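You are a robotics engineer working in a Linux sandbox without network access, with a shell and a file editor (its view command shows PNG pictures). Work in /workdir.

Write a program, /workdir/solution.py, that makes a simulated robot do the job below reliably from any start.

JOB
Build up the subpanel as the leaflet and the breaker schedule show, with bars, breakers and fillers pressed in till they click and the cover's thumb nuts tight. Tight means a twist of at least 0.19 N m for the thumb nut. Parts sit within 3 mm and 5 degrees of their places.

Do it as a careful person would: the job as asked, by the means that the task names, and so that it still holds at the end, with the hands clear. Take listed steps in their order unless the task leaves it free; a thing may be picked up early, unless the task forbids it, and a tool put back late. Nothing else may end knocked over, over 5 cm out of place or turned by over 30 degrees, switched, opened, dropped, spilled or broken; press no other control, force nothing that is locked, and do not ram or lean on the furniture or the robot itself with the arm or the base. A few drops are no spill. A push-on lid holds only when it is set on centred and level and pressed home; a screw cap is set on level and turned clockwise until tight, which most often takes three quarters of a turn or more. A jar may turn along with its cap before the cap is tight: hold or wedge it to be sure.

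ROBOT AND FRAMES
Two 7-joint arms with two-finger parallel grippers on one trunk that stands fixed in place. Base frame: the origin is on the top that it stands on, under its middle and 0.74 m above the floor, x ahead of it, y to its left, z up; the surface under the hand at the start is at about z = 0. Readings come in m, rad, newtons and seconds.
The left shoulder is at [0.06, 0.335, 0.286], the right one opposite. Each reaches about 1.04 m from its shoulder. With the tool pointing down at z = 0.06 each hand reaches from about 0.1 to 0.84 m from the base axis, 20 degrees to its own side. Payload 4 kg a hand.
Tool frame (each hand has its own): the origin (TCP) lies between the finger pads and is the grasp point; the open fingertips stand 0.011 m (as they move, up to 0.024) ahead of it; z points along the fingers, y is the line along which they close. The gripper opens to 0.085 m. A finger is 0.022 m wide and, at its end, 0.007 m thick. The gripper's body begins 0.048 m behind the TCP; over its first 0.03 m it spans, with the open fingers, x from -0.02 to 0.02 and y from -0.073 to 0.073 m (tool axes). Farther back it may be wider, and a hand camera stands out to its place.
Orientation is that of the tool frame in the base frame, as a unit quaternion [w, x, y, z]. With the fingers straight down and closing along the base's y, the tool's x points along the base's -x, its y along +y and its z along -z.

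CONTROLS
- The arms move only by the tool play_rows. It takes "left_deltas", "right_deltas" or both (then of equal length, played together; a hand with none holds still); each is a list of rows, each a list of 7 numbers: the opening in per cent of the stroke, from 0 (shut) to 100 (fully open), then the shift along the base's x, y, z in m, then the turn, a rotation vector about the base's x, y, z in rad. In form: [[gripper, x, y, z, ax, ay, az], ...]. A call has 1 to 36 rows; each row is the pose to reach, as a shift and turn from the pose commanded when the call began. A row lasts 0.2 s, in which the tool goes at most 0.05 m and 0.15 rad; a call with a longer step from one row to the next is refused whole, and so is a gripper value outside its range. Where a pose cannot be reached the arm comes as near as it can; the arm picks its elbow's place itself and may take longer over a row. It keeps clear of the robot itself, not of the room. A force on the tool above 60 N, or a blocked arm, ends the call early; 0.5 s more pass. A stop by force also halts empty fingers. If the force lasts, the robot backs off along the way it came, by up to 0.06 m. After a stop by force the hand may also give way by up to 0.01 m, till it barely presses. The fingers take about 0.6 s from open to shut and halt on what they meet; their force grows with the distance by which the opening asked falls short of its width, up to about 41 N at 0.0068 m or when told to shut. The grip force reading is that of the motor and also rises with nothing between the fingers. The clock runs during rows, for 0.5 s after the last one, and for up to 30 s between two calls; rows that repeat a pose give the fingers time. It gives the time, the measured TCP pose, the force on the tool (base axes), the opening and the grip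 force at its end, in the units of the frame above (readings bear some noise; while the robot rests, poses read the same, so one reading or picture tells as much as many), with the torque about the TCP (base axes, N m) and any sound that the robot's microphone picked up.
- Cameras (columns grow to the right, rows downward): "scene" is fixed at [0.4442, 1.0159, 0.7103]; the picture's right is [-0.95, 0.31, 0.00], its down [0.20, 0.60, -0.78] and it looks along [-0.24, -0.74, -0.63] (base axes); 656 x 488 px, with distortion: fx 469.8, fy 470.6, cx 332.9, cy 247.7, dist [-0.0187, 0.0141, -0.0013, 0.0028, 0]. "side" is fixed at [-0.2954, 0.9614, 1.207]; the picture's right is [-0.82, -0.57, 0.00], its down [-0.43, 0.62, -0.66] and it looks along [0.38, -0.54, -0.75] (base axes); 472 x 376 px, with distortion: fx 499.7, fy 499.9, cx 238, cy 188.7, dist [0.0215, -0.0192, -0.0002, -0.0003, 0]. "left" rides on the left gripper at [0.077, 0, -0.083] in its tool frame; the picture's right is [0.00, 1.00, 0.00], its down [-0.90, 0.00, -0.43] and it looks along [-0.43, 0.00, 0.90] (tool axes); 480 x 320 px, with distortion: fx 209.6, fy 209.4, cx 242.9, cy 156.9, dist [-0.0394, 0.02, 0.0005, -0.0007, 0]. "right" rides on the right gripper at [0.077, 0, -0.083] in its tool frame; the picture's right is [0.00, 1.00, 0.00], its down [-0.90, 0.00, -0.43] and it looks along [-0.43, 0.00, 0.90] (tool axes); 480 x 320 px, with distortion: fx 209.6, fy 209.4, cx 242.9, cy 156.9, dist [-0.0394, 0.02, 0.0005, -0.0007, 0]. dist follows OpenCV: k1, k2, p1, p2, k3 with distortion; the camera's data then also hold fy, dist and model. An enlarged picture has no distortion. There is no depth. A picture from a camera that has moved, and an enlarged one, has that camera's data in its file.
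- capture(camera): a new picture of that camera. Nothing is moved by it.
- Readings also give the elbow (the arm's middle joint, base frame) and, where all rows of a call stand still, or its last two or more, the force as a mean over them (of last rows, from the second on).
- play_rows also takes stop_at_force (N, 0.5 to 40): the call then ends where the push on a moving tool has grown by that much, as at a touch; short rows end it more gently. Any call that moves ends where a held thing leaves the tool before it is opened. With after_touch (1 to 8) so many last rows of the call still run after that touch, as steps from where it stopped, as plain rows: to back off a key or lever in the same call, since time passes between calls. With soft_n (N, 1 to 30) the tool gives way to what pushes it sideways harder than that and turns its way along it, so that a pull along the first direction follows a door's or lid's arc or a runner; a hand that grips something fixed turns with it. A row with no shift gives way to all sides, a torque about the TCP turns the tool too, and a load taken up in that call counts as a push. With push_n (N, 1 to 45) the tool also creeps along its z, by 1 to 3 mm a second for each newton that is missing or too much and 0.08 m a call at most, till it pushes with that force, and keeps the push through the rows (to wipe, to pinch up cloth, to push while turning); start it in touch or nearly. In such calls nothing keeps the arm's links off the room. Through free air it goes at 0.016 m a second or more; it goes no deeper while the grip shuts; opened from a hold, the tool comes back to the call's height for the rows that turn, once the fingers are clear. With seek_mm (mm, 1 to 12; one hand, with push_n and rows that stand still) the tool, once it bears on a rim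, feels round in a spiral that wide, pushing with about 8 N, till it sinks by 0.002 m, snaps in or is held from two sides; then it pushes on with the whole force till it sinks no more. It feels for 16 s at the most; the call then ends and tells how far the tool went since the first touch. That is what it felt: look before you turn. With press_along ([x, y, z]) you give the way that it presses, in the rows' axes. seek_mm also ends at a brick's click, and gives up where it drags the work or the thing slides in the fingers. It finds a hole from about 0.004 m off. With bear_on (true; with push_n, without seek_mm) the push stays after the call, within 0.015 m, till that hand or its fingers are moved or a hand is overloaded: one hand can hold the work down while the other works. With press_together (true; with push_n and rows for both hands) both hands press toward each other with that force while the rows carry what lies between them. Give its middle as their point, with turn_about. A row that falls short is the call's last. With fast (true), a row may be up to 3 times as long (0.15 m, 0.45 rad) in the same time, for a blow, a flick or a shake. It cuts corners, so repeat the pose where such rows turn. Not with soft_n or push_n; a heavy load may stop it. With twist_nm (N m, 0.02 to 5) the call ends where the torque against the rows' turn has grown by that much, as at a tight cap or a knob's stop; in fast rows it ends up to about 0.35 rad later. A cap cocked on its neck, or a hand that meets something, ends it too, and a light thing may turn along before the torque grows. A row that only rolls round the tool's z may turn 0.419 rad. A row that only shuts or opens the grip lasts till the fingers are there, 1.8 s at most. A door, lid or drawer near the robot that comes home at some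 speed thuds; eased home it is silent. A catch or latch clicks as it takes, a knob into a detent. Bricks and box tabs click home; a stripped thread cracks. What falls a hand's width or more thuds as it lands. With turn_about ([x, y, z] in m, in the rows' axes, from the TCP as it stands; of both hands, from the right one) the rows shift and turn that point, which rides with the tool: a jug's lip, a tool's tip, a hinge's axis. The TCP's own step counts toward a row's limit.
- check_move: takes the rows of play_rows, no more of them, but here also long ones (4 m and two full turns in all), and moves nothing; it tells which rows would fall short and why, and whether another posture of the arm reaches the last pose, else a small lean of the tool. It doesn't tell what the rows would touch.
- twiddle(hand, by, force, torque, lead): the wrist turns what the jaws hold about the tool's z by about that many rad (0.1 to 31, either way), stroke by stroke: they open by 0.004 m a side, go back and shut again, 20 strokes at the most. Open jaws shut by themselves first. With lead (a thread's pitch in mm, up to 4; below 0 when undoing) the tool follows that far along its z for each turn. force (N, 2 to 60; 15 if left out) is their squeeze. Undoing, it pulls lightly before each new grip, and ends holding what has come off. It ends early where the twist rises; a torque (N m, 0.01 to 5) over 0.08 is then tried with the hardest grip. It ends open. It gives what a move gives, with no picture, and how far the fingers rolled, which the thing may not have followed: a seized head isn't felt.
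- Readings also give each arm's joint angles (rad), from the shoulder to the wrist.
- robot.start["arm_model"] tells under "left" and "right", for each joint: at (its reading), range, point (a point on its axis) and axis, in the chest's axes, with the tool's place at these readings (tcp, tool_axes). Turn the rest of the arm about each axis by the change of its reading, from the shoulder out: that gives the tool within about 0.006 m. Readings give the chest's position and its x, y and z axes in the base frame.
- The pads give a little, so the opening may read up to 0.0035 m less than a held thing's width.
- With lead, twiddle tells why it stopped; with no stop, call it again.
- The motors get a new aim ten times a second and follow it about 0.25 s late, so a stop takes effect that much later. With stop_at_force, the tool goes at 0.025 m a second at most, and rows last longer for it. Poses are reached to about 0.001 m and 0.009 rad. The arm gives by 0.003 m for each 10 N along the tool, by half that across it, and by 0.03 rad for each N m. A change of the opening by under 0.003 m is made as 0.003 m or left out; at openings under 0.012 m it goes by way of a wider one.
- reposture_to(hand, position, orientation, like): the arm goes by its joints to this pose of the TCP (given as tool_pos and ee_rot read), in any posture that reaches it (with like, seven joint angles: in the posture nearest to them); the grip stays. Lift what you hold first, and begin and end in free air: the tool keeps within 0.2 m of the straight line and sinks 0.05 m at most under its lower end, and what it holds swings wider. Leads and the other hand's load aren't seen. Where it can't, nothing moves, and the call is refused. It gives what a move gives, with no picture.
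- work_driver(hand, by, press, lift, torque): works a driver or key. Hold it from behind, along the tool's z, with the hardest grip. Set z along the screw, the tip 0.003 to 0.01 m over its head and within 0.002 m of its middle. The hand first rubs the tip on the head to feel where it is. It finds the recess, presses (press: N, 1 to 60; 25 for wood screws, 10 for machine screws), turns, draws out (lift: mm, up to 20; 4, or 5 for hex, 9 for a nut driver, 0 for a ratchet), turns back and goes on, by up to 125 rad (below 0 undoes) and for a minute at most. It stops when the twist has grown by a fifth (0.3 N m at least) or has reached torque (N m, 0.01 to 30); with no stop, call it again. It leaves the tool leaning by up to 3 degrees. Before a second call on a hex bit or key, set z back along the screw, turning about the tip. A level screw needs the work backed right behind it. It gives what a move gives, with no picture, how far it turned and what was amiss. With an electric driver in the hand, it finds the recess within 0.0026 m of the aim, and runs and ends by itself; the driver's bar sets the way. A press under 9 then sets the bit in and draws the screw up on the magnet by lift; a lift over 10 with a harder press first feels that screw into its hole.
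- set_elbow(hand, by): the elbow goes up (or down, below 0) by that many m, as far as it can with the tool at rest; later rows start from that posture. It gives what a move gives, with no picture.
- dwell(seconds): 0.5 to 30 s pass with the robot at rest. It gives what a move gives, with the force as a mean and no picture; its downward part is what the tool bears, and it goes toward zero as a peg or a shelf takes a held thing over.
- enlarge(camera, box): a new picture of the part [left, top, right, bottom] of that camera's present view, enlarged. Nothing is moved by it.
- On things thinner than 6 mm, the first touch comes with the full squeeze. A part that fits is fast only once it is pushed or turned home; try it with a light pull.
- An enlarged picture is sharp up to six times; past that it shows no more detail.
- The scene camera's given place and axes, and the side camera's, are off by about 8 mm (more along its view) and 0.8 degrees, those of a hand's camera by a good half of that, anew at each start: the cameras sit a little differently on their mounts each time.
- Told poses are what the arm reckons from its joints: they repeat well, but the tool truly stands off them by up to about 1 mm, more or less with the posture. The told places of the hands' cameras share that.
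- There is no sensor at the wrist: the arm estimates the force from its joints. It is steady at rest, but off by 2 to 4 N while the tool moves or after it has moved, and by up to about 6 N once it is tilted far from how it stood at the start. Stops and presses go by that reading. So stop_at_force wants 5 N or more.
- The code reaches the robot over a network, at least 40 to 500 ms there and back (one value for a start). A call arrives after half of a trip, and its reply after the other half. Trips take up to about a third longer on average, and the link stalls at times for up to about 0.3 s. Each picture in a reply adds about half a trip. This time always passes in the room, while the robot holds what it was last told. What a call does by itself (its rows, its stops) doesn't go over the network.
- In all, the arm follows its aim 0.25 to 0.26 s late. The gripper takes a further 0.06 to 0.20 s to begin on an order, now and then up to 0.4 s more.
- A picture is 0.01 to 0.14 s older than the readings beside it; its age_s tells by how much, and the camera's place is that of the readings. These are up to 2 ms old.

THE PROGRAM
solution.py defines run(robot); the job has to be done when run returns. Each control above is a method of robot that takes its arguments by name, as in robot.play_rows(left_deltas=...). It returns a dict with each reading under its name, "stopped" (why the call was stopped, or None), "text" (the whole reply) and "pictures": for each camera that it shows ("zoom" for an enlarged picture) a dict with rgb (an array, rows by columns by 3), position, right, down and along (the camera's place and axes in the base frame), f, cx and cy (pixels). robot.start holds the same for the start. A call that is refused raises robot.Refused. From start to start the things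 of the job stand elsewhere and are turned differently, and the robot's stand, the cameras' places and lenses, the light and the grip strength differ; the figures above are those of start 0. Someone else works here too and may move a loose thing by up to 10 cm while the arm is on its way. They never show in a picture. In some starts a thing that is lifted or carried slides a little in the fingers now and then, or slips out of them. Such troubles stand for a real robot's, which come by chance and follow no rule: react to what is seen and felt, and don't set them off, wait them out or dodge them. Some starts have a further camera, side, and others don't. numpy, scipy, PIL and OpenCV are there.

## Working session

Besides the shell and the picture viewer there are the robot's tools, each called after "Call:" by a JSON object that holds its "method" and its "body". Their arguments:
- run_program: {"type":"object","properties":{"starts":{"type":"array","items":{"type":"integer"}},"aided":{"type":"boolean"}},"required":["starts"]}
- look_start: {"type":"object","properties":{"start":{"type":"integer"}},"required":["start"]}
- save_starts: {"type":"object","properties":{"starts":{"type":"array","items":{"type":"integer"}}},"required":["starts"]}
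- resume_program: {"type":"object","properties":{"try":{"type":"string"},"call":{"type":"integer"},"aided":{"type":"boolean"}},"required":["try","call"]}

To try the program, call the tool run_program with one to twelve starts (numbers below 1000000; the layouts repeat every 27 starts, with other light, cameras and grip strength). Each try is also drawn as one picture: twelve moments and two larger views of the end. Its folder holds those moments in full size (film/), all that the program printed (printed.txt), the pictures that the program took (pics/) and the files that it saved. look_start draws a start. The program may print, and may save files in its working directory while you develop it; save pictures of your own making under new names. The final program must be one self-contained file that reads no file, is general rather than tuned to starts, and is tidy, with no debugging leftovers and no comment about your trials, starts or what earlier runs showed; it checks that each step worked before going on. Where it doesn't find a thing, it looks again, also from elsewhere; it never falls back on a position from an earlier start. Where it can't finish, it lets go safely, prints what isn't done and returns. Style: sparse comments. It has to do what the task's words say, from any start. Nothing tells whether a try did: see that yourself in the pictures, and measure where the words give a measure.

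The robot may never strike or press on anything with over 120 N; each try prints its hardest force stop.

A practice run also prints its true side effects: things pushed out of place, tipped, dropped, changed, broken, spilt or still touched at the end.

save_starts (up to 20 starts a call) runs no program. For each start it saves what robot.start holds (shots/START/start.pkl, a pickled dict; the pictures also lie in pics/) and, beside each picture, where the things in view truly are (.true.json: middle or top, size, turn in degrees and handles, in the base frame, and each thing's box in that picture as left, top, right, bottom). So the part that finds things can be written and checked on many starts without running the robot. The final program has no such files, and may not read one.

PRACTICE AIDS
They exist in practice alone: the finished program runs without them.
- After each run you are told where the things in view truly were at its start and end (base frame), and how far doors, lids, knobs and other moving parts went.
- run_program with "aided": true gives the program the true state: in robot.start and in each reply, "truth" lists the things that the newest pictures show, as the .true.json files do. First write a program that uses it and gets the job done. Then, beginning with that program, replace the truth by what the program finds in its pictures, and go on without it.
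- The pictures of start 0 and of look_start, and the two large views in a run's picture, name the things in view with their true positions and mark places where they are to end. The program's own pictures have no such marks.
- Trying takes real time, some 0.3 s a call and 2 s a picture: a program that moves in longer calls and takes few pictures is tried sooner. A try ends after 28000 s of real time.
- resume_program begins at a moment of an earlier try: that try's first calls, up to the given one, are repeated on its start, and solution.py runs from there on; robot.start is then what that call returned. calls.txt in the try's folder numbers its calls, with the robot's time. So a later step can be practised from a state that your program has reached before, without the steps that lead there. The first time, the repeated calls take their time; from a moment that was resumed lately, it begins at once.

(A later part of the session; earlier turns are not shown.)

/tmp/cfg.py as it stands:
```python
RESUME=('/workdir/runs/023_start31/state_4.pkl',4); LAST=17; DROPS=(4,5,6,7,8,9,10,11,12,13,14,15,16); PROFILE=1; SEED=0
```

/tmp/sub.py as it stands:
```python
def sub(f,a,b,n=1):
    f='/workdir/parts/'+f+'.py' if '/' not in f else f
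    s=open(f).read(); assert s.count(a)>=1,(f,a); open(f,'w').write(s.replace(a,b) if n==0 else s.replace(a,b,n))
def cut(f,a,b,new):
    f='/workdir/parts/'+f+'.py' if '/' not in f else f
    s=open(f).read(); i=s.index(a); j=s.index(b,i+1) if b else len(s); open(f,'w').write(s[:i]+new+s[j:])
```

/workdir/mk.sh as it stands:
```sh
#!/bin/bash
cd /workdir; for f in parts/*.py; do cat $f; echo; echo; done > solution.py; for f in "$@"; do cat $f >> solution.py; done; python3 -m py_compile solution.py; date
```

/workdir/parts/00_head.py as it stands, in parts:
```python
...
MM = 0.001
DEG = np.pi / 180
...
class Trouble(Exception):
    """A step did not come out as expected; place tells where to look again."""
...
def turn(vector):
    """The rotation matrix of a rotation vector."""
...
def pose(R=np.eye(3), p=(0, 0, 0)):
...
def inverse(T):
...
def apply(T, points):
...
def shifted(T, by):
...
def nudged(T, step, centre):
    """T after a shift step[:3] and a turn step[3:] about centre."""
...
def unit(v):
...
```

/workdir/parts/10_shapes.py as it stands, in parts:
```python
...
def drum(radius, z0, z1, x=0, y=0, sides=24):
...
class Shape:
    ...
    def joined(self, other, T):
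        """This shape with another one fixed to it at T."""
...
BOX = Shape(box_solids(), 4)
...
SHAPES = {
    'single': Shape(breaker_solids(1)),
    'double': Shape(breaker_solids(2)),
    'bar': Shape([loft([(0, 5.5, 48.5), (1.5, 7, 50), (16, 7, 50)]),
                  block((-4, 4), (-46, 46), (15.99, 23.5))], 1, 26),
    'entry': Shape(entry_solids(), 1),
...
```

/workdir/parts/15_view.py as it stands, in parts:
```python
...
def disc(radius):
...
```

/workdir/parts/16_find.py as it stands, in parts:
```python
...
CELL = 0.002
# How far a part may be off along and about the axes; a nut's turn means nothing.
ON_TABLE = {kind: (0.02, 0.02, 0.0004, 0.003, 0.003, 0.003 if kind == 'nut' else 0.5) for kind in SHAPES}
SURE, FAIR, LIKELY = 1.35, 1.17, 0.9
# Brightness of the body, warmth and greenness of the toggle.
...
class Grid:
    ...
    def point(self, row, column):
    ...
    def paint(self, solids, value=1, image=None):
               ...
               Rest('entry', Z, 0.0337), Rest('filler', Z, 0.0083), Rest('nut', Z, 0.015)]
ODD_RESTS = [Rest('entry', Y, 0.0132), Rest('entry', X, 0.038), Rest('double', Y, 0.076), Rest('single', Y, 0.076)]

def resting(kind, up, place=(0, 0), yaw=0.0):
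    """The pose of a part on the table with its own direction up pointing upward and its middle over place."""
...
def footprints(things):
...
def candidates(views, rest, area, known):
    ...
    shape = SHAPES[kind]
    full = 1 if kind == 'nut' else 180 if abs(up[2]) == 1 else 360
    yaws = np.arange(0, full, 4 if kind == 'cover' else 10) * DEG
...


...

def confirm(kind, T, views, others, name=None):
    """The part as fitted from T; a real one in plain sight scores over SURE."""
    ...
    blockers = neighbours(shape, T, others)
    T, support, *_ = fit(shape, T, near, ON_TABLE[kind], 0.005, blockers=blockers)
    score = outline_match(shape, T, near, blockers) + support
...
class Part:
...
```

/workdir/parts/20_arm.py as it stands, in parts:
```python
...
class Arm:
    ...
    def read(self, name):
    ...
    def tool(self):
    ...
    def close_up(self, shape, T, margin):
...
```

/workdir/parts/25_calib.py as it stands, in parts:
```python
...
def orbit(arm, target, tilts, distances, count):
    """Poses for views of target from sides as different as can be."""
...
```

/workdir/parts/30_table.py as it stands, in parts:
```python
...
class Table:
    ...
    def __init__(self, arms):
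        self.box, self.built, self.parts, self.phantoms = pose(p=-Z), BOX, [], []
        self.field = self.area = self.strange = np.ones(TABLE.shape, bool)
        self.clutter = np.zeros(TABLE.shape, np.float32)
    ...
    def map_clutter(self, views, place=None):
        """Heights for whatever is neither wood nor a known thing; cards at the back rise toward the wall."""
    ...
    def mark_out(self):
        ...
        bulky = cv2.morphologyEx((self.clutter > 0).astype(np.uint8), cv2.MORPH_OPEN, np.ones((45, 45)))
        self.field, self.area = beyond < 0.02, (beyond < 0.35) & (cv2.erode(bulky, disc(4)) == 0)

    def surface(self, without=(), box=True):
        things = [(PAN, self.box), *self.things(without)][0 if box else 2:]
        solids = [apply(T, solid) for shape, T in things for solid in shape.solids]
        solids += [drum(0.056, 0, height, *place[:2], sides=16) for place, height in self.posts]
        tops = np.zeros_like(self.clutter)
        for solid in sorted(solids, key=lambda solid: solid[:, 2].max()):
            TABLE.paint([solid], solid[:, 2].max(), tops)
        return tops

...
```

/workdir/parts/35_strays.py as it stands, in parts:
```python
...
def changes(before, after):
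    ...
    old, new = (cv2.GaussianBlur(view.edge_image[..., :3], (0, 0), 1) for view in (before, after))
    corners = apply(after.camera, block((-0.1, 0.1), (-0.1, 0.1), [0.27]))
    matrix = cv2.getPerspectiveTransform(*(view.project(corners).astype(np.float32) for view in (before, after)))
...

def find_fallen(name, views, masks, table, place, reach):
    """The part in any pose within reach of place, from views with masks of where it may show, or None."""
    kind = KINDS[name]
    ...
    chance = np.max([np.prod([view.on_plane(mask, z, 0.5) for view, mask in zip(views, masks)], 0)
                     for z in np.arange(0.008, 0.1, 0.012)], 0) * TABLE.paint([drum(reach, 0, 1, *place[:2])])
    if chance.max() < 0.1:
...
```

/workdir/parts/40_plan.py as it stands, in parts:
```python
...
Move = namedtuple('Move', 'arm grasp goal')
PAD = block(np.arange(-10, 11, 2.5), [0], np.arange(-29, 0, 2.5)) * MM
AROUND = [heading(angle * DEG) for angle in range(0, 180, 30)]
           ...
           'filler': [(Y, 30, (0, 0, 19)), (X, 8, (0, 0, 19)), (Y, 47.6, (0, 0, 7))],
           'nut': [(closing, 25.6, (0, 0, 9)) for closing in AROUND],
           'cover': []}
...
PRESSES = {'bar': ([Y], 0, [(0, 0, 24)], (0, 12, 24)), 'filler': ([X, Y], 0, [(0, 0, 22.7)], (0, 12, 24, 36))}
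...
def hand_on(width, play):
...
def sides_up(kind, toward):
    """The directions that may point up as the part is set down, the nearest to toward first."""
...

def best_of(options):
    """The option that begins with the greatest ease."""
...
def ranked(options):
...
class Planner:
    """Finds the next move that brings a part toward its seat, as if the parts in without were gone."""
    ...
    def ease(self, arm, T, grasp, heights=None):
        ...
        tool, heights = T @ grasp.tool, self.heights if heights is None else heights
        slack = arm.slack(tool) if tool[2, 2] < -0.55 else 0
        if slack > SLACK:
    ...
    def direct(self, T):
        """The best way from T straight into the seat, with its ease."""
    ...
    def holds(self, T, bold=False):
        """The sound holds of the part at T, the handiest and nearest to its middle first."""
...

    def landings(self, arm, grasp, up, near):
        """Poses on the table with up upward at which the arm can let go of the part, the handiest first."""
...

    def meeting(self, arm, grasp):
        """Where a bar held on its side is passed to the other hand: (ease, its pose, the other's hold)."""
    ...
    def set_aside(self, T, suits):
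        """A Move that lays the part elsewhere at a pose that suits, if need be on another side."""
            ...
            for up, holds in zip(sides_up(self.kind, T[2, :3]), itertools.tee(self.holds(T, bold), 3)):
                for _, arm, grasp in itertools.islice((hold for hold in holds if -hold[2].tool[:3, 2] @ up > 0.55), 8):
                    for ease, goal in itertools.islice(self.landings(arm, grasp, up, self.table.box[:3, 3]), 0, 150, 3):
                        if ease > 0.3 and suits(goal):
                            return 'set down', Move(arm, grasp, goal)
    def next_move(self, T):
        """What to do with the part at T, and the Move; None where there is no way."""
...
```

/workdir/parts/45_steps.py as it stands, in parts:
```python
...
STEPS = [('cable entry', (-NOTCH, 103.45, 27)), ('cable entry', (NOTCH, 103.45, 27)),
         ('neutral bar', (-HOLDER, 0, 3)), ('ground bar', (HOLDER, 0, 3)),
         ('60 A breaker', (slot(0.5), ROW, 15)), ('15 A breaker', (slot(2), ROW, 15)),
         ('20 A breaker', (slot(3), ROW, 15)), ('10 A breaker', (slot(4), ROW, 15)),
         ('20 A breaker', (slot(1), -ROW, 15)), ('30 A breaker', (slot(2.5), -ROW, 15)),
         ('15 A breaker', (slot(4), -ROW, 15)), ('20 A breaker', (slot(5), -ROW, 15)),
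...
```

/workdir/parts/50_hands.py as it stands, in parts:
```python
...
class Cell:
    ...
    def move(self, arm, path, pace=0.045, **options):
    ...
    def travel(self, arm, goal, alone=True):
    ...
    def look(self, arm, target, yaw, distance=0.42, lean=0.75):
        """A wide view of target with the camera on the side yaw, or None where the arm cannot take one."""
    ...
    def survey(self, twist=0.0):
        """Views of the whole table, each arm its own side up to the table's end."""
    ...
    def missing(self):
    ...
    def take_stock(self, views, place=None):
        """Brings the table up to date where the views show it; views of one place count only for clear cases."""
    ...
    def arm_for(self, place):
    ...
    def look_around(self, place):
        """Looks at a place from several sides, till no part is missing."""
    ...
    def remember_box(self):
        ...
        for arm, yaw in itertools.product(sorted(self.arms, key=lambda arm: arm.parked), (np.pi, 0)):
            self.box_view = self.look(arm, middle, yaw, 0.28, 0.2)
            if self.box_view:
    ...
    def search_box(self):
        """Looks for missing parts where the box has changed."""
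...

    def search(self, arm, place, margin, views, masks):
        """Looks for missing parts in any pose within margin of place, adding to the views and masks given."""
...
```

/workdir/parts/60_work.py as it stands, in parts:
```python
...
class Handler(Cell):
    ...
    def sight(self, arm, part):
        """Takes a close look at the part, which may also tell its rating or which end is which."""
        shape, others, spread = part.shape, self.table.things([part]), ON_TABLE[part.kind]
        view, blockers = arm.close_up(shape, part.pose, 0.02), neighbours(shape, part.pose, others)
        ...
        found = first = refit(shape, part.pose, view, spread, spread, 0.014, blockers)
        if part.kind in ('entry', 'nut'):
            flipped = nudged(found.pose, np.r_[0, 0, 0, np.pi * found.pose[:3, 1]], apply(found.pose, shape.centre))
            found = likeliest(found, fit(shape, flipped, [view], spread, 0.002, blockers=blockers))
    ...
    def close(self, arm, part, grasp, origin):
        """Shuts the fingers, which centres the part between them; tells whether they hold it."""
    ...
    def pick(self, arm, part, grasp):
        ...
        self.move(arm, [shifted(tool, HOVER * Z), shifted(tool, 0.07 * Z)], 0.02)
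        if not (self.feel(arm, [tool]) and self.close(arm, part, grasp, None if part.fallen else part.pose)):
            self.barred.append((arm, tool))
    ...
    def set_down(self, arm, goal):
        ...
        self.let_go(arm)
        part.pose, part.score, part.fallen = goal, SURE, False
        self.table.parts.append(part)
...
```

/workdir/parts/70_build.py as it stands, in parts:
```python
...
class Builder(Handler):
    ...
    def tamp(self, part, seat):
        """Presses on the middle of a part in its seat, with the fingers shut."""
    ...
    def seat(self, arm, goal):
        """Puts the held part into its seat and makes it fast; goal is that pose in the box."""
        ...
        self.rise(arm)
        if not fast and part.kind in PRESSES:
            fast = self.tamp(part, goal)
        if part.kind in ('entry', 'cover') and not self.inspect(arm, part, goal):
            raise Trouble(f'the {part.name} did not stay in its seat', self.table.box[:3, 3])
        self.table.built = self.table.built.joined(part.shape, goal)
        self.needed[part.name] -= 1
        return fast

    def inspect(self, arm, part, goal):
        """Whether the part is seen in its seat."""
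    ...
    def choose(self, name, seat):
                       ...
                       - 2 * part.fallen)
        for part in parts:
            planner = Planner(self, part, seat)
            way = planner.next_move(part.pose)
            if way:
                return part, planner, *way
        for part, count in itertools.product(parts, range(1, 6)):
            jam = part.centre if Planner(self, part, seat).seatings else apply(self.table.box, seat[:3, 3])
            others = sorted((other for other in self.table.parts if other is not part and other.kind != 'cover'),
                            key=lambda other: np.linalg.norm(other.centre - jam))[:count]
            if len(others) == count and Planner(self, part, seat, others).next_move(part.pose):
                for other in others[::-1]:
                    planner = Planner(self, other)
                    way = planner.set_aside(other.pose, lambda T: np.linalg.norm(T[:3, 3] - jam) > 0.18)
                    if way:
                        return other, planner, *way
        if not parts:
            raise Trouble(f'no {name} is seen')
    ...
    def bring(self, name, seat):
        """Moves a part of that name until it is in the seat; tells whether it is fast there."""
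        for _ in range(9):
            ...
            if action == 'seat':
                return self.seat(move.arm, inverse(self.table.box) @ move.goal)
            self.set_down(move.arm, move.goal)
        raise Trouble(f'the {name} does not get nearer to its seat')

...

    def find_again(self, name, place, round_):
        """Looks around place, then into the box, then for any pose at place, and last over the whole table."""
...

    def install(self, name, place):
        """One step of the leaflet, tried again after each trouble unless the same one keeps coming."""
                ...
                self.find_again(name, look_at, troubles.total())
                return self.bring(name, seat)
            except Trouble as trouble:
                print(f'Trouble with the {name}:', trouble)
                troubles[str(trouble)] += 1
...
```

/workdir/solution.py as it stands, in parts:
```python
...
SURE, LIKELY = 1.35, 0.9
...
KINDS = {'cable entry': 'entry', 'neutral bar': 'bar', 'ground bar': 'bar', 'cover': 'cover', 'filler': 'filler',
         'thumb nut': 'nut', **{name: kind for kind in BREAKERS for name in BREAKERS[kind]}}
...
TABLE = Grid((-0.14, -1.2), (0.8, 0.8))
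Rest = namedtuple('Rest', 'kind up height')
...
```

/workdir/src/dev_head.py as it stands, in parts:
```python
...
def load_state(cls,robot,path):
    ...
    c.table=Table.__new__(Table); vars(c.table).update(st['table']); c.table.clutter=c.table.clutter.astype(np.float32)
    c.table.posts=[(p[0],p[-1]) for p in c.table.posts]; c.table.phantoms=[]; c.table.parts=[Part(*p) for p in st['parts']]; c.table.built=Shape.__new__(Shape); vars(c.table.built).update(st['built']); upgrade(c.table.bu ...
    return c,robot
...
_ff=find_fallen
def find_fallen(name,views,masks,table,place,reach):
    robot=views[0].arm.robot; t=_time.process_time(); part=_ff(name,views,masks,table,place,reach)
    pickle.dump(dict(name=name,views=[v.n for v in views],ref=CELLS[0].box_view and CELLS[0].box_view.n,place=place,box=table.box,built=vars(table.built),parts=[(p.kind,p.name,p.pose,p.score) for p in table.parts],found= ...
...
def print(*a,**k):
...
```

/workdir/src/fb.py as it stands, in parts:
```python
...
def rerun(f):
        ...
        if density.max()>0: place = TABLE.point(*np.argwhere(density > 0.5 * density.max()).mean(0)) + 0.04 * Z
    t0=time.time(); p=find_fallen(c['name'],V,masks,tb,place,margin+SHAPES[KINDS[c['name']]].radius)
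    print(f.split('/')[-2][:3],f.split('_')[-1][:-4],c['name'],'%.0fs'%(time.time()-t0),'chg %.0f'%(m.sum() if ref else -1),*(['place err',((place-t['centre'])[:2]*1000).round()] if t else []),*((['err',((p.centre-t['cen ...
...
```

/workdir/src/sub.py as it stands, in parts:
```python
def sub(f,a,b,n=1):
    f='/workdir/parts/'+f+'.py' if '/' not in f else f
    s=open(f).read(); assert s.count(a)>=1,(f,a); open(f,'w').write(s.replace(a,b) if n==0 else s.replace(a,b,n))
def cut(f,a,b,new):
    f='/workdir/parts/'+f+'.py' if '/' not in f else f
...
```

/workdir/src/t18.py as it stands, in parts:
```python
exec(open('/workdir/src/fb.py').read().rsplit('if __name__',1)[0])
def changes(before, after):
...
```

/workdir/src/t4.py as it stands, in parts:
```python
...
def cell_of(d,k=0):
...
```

View /workdir/v/a.png

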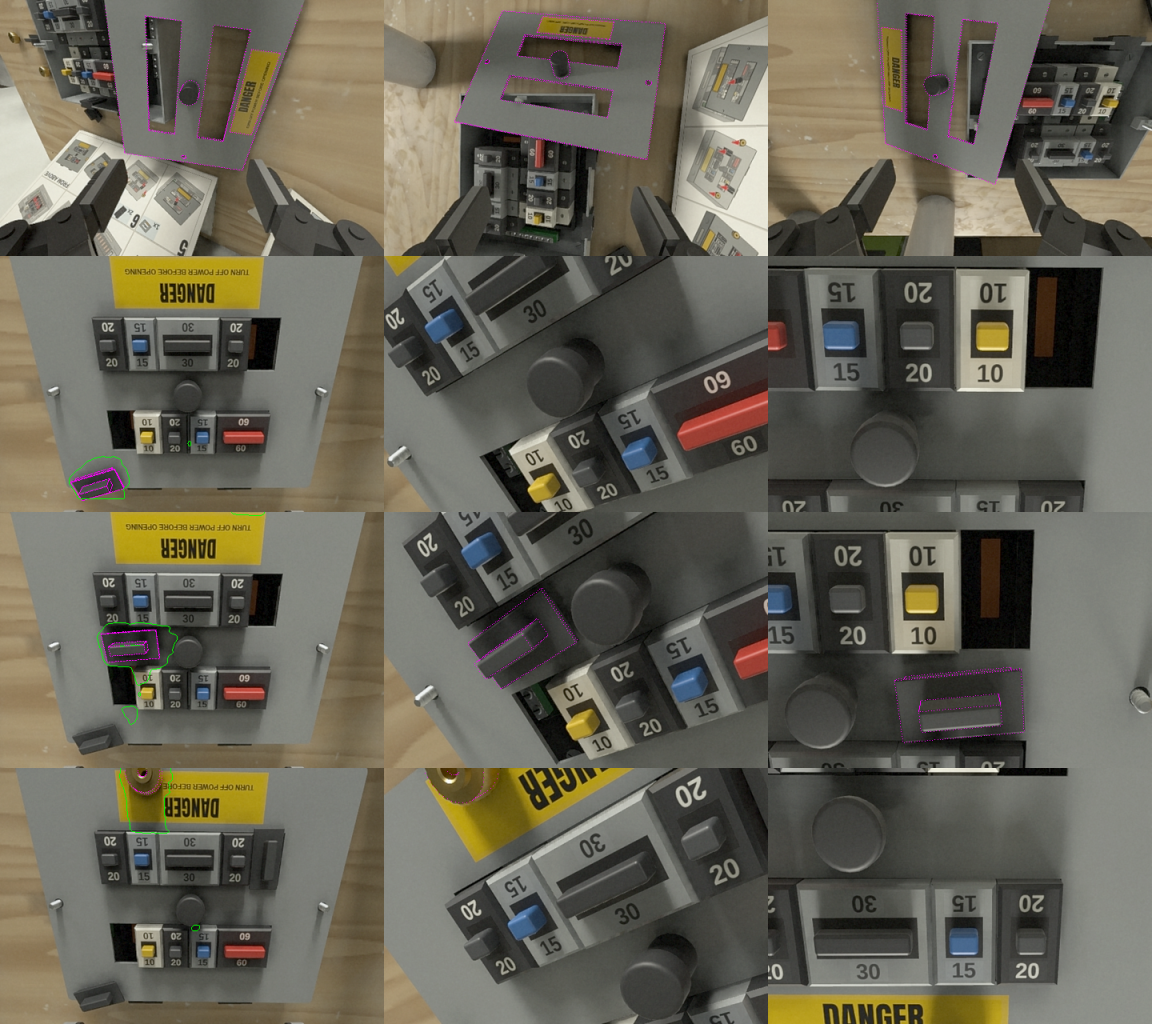

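```bash
cd /workdir; python3 - <<'E'
exec(open('/workdir/src/sub.py').read())
# leeway
sub('16_find','''# How far a part may be off along and about the axes; a nut's turn means nothing.
ON_TABLE = {kind: (0.02, 0.02, 0.0004, 0.003, 0.003, 0.003 if kind == 'nut' else 0.5) for kind in SHAPES}
''','')
sub('16_find','def confirm(','''def on_table(kind, T):
    """How far a resting part may be off along and about the axes; a flat nut's turn means nothing."""
    return 0.02, 0.02, 0.0004, 0.003, 0.003, 0.003 if kind == 'nut' and abs(T[2, 2]) > 0.9 else 0.5


def confirm(''')
sub('16_find','near, ON_TABLE[kind], 0.005','near, on_table(kind, T), 0.005')
sub('60_work','ON_TABLE[part.kind]','on_table(part.kind, part.pose)')
sub('60_work',"if part.kind in ('entry', 'nut'):\n            flipped","if part.kind in ('entry', 'nut') and abs(part.pose[2, 2]) > 0.9:\n            flipped")
sub('16_find',"Rest('single', Y, 0.076)]","Rest('single', Y, 0.076),\n             Rest('nut', X, 0.02)]")
sub('16_find',"full = 1 if kind == 'nut' else 180 if abs(up[2]) == 1 else 360","full = 360 if up[2] == 0 else 1 if kind == 'nut' else 180")
# search
sub('35_strays','def find_fallen(name, views, masks, table, place, reach):','def find_fallen(name, views, masks, table, area):')
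sub('35_strays','The part in any pose within reach of place,','The part in any pose in the area,')
sub('35_strays',' * TABLE.paint([drum(reach, 0, 1, *place[:2])])',' * area')
cut('50_hands','    def search(self',None,'''    def search(self, arm, place, margin, views=(), masks=()):
        """Looks for missing parts in any pose within margin of place; into the box only with a mask for it."""
        table = self.table
        for name in self.missing():
            shape = SHAPES[KINDS[name]]
            area = TABLE.paint([drum(margin + shape.radius, 0, 1, *place[:2])])
            if not masks:
                TABLE.paint([apply(table.box, BOX.corners)], 0, area)
            shots = [arm.close_up(shape, pose(p=place - shape.centre), margin)
                     for T in orbit(arm, place, (14, 26), (0.28, 0.34), 5) if self.travel(arm, T)]
            part = shots and find_fallen(name, [*views, *shots], [*masks, *map(table.unexplained, shots)], table, area)
            if part:
                table.parts.append(part)
                table.map_clutter(shots, place)
''')
sub('50_hands','self.look(arm, middle, yaw, 0.28, 0.2)','self.look(arm, middle, yaw, 0.33, 0.2)')
sub('35_strays','(-0.1, 0.1), [0.27])','(-0.1, 0.1), [0.31])')
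sub('30_table','''        self.field, self.area = beyond < 0.02, (beyond < 0.35) & (cv2.erode(bulky, disc(4)) == 0)
''','''        self.field, self.area = beyond < 0.02, (beyond < 0.35) & (cv2.erode(bulky, disc(4)) == 0)
        self.familiar = cv2.dilate(self.strange.astype(np.uint8), disc(5)) > 0

    def oddities(self, near):
        """Places of unknown things that have turned up since the first survey, the nearest first."""
        new = cv2.morphologyEx((self.strange & self.area & ~self.familiar).astype(np.uint8), cv2.MORPH_OPEN, disc(1))
        _, _, stats, middles = cv2.connectedComponentsWithStats(new)
        places = [TABLE.point(*middle[::-1]) for middle, size in zip(middles[1:], stats[1:, 4]) if size > 20]
        return sorted(places, key=lambda place: np.linalg.norm(place - near))
''')
sub('30_table','self.field = self.area = self.strange = np.ones','self.field = self.area = self.strange = self.familiar = np.ones')
cut('70_build','    def find_again','    def install(','''    def find_again(self, name, place, attempt):
        """Looks around place, in the box, at what is new on the table, and last over the whole table."""
        if place is not None:
            self.look_around(place)
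            if self.missing()[name]:
                self.search_box()
        if self.missing()[name] and (place is None or attempt % 2 == 0):
            self.take_stock(self.survey(attempt * 25 * DEG))
        places = [(spot, 0.04) for spot in self.table.oddities(self.table.box[:3, 3] if place is None else place)[:2]]
        for spot, margin in places + [(place, 0.1)] * (place is not None):
            if self.missing()[name]:
                self.search(self.arm_for(spot), spot * (1, 1, 0), margin)

''')
cut('70_build','    def find_again','    def install(','''    def find_again(self, name, place, attempt):
        """Looks around place, in the box, at what is new on the table, and last over the whole table."""
        searches = [self.search_box, lambda: self.take_stock(self.survey(attempt * 25 * DEG)), self.search_oddities]
        if place is not None:
            self.look_around(place)
            searches[1:1] = self.search_oddities, lambda: self.search(self.arm_for(place), place * (1, 1, 0), 0.1)
        for search in searches:
            if self.missing()[name]:
                search()

''')
sub('30_table','''    def oddities(self, near):
        """Places of unknown things that have turned up since the first survey, the nearest first."""''','''    def oddities(self):
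        """Places of unknown things that have turned up since the first survey, the biggest first."""''')
sub('30_table','''        places = [TABLE.point(*middle[::-1]) for middle, size in zip(middles[1:], stats[1:, 4]) if size > 20]
        return sorted(places, key=lambda place: np.linalg.norm(place - near))
''','''        return [TABLE.point(*middles[k, ::-1]) for k in np.argsort(-stats[:, 4])[1:] if stats[k, 4] > 20]
''')
sub('50_hands','    def search(self','''    def search_oddities(self):
        for place in self.table.oddities()[:3]:
            self.search(self.arm_for(place), place, 0.04)

    def search(self''')
# tipping
sub('40_plan','PAD = block','''# How far the hand may lean, and how far from upright a part may be let go to tip onto its base.
LEAN, TIPPING = 57 * DEG, {'filler': 35 * DEG, 'nut': 25 * DEG}
PAD = block''')
sub('40_plan',"25.6, (0, 0, 9))","25.6, (0, 0, 12))")
sub('40_plan','''def best_of(''','''def settled(kind, T):
    """The pose in which a part comes to rest that is let go at T, just over the table."""
    shape, up = SHAPES[kind], T[:3, :3] @ sides_up(kind, T[2, :3])[0]
    T = nudged(T, np.r_[0, 0, 0, np.cross(up, Z) / np.sinc(np.arccos(min(1, up[2])) / np.pi)], apply(T, shape.centre))
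    return shifted(T, -apply(T, shape.corners)[:, 2].min() * Z)


def best_of(''')
cut('40_plan','    def landings(self','    def meeting(','''    def can_land(self, grasp, up):
        return -grasp.tool[:3, 2] @ up > np.cos(LEAN + TIPPING.get(self.kind, 0) * up[2])

    def landings(self, arm, grasp, up, near):
        """Poses at which the arm can let go of the part so that it rests with up upward, the handiest first."""
        if not self.can_land(grasp, up):
            return
        excess = np.arccos(min(1, -grasp.tool[:3, 2] @ up)) - LEAN
        if excess > 0:
            up = turn((excess + 2 * DEG) * unit(np.cross(grasp.tool[:3, 2], up))) @ up
        T = resting(self.kind, up)
        flat, hand = apply(T, SHAPES[self.kind].corners), apply(T @ grasp.tool, hand_on(grasp.width, 0).corners)
        raised = np.clip(1.5 * MM - hand[:, 2].min(), 0, 0.007 * (self.kind in TIPPING)) * Z
        spots = self.spots[self.spots[:, 2] > np.hypot(flat[:, 0], flat[:, 1]).max() + 0.002]
        reach = np.linalg.norm(spots[:, :2] - arm.shoulder[:2], axis=1)
        costs = (0.3 * np.linalg.norm(spots[:, :2] - near[:2], axis=1) + np.maximum(np.abs(reach - 0.42), 0.1)
                 - 2 * np.minimum(spots[:, 2], 0.07))
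        chosen = []
        for spot in spots[np.argsort(costs)] * (1, 1, 0):
            if len(chosen) < 30 and all(np.linalg.norm(spot - other) > 0.05 for other in chosen):
                chosen.append(spot)
                poses = [pose(turn(yaw * DEG * Z), spot + raised) @ T for yaw in range(0, 360, 30)]
                yield from ranked((self.ease(arm, goal, grasp), goal) for goal in poses)

    def set_upright(self, arm, grasp, near, tries=90):
        """Where to stand the held part so that it can go into its seat from there."""
        options = []
        for ease, T in itertools.islice(self.landings(arm, grasp, Z, near), tries):
            onward = self.direct(settled(self.kind, T))
            if onward:
                options.append((min(ease, onward[0]), T))
                if options[-1][0] > 0.5:
                    break
        return best_of(options)

    def by_table(self, T, tries=8):
        options = []
        for ease, arm, grasp in itertools.islice((hold for hold in self.holds(T) if self.can_land(hold[2], Z)), tries):
            landing = self.set_upright(arm, grasp, self.table.box[:3, 3], 12 * tries)
            if landing:
                options.append((min(ease, landing[0]) + 0.3 * min(-grasp.tool[2, 2], -(T @ grasp.tool)[2, 2]),
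                                Move(arm, grasp, landing[1])))
                if options[-1][0] > 0.7:
                    break
        return best_of(options)

''')
sub('40_plan','(hold for hold in holds if -hold[2].tool[:3, 2] @ up > 0.55), 8)','(hold for hold in holds if self.can_land(hold[2], up)), 8)')
sub('40_plan','if ease > 0.3 and suits(goal):','if ease > 0.3 and suits(settled(self.kind, goal)):')
sub('40_plan','if tool[2, 2] < -0.55 else 0','if -tool[2, 2] > np.cos(LEAN) else 0')
sub('60_work','part.pose, part.score, part.fallen = goal, SURE, False','part.pose, part.score, part.fallen = settled(part.kind, goal), SURE, False')
sub('60_work','self.close(arm, part, grasp, None if part.fallen else part.pose)):','self.close(arm, part, grasp, None if part.fallen else part.pose)):')
cut('70_build','        for part, count in itertools','        if not parts:','''        for part in parts:
            jam = part.centre if Planner(self, part, seat).seatings else apply(self.table.box, seat[:3, 3])
            others = sorted((other for other in self.table.parts if other is not part and other.kind != 'cover'
                             and np.linalg.norm(other.centre - jam) < 0.25),
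                            key=lambda other: np.linalg.norm(other.centre - jam))[:5]
            if others and Planner(self, part, seat, others).next_move(part.pose):
                count = next(k for k in range(1, 6) if Planner(self, part, seat, others[:k]).next_move(part.pose))
                for other in others[:count][::-1]:
                    planner = Planner(self, other)
                    way = planner.set_aside(other.pose, lambda T: np.linalg.norm(T[:3, 3] - jam) > 0.25)
                    if way:
                        return other, planner, *way
''')
cut('70_build','''        if not fast and part.kind in PRESSES:''','    def inspect','''        if not fast and part.kind in PRESSES:
            fast = self.tamp(part, goal)
        if not fast or part.kind in ('entry', 'cover') and not self.inspect(arm, part, goal):
            raise Trouble(f'the {part.name} is not fast in its seat', apply(arm.box, goal[:3, 3]))
        self.table.built = self.table.built.joined(part.shape, goal)
        self.needed[part.name] -= 1

''')
sub('70_build','''"""Moves a part of that name until it is in the seat; tells whether it is fast there."""''','''"""Moves a part of that name until it is fast in the seat."""''')
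sub('70_build','''                return self.seat(move.arm, inverse(self.table.box) @ move.goal)
''','''                self.seat(move.arm, inverse(self.table.box) @ move.goal)
                return
''')
sub('70_build','''                return self.bring(name, seat)
''','''                self.bring(name, seat)
                return True
''')
sub('/workdir/src/dev_head.py','def find_fallen(name,views,masks,table,place,reach):','def find_fallen(name,views,masks,table,area):\n    place=TABLE.point(*np.argwhere(area).mean(0))')
sub('/workdir/src/dev_head.py','_ff(name,views,masks,table,place,reach)','_ff(name,views,masks,table,area)')
sub('/workdir/src/dev_head.py','c.table.phantoms=[];','c.table.phantoms=[]; c.table.familiar=getattr(c.table,"familiar",cv2.dilate(c.table.strange.astype(np.uint8),disc(5))>0);')
sub('/workdir/src/fb.py',"find_fallen(c['name'],V,masks,tb,place,margin+SHAPES[KINDS[c['name']]].radius)","find_fallen(c['name'],V,masks,tb,TABLE.paint([drum(margin+SHAPES[KINDS[c['name']]].radius,0,1,*place[:2])])*(1 if ref else 1-footprints([(BOX,tb.box)])))")
E
cat > src/t19.py <<'E'
exec(open('/workdir/src/t4.py').read().rsplit('if __name__',1)[0])
c=cell_of('runs/023_start31',13); tb=c.table
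def chain(name,T,seat):
    kind=KINDS[name]; part=Part(kind,name,T,0.6,True); tb.parts.append(part); out=[]; t=time.time()
    for _ in range(5):
        way=Planner(c,part,seat).next_move(part.pose)
        if not way: out.append('NOWAY'); break
        act,mv=way; lean=lambda T:round(np.degrees(np.arccos(-T[2,2])))
        if act!='set down': out.append(act); break
        out.append(f"{mv.arm.name[0]} w{mv.grasp.width*1000:.0f} lean{lean(part.pose@mv.grasp.tool)}->{lean(mv.goal@mv.grasp.tool)} tilt{np.degrees(np.arccos(mv.goal[2,2])):.0f} z{apply(mv.goal,part.shape.corners)[:,2].min()*1000:.1f}"); part.pose=settled(kind,mv.goal)
    tb.parts.remove(part); print(name,'up',T[2,:3],'%.0fs'%(time.time()-t),out,flush=True)
for name,k,ups in (('filler',13,[(1,0,-.58),(1,0,0),(0,0,-1),(0,1,-.6)]),('thumb nut',15,[(1,0,0),(0,0,-1),(1,0,.9)])):
    for up in ups:
        for yaw in (0.3,2):
            chain(name,resting(KINDS[name],unit(np.array(up,float)),(0.3,-0.25),yaw),pose(p=np.array(STEPS[k][1])*MM))
E
./mk.sh; OMP_NUM_THREADS=1 timeout 570 python3 src/t19.py
```

```text
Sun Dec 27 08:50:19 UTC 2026
filler up [ 0.87  0.   -0.5 ] 3s ['NOWAY']
filler up [ 0.87  0.   -0.5 ] 2s ['r w48 lean35->55 tilt30 z7.0', 'seat']
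filler up [1. 0. 0.] 1s ['l w48 lean0->55 tilt35 z2.4', 'seat']
filler up [1. 0. 0.] 1s ['l w48 lean0->55 tilt35 z2.4', 'seat']
filler up [ 0.  0. -1.] 4s ['NOWAY']
filler up [ 0.  0. -1.] 3s ['NOWAY']
filler up [ 0.    0.86 -0.51] 1s ['NOWAY']
filler up [ 0.    0.86 -0.51] 1s ['NOWAY']
thumb nut up [1. 0. 0.] 1s ['l w26 lean20->55 tilt15 z0.3', 'seat']
thumb nut up [1. 0. 0.] 1s ['r w26 lean20->55 tilt15 z0.3', 'seat']
thumb nut up [ 0.  0. -1.] 6s ['NOWAY']
thumb nut up [ 0.  0. -1.] 3s ['NOWAY']
thumb nut up [0.74 0.   0.67] 0s ['l w26 lean0->48 tilt0 z1.7', 'seat']
thumb nut up [0.74 0.   0.67] 1s ['r w26 lean20->28 tilt0 z0.0', 'seat']
```

```bash
cd /workdir; ls; wc -l parts/*; cat mk.sh dev.sh; ls runs | tail -50
```

```text
__pycache__
dev.sh
layouts.txt
mk.sh
parts
pics
runs
shots
solution.py
src
start0
tools
tr.sh
v
    96 parts/00_head.py
   193 parts/10_shapes.py
   223 parts/15_view.py
   201 parts/16_find.py
   188 parts/20_arm.py
    47 parts/25_calib.py
   103 parts/30_table.py
   101 parts/35_strays.py
   273 parts/40_plan.py
    15 parts/45_steps.py
   192 parts/50_hands.py
   146 parts/60_work.py
   208 parts/70_build.py
  1986 total
#!/bin/bash
cd /workdir; for f in parts/*.py; do cat $f; echo; echo; done > solution.py; for f in "$@"; do cat $f >> solution.py; done; python3 -m py_compile solution.py; date
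#!/bin/bash
echo "RESUME=${1:-None}; LAST=${2:-17}; DROPS=${3:-None}; PROFILE=${4:-0}; SEED=${5:-0}; CAP=${6:-2400}" > /tmp/cfg.py; /workdir/mk.sh src/dev_head.py /tmp/cfg.py src/full.py
012_start13
012_start2
012_start4
012_start5
012_start6
012_start7
012_start8
012_start9
013_start0
014_start0
015_start0
016_start0
017_start0
018_start10
019_start11
019_start12
019_start2
019_start6
020_start14
020_start15
020_start16
020_start17
020_start18
020_start19
020_start20
020_start21
021_start1
021_start18
021_start19
021_start22
021_start23
021_start24
021_start25
021_start26
022_start25
022_start28
023_start27
023_start30
023_start31
023_start32
023_start34
023_start35
023_start36
023_start40
023_start42
023_start43
023_start45
023_start46
024_start35
025_start31
```

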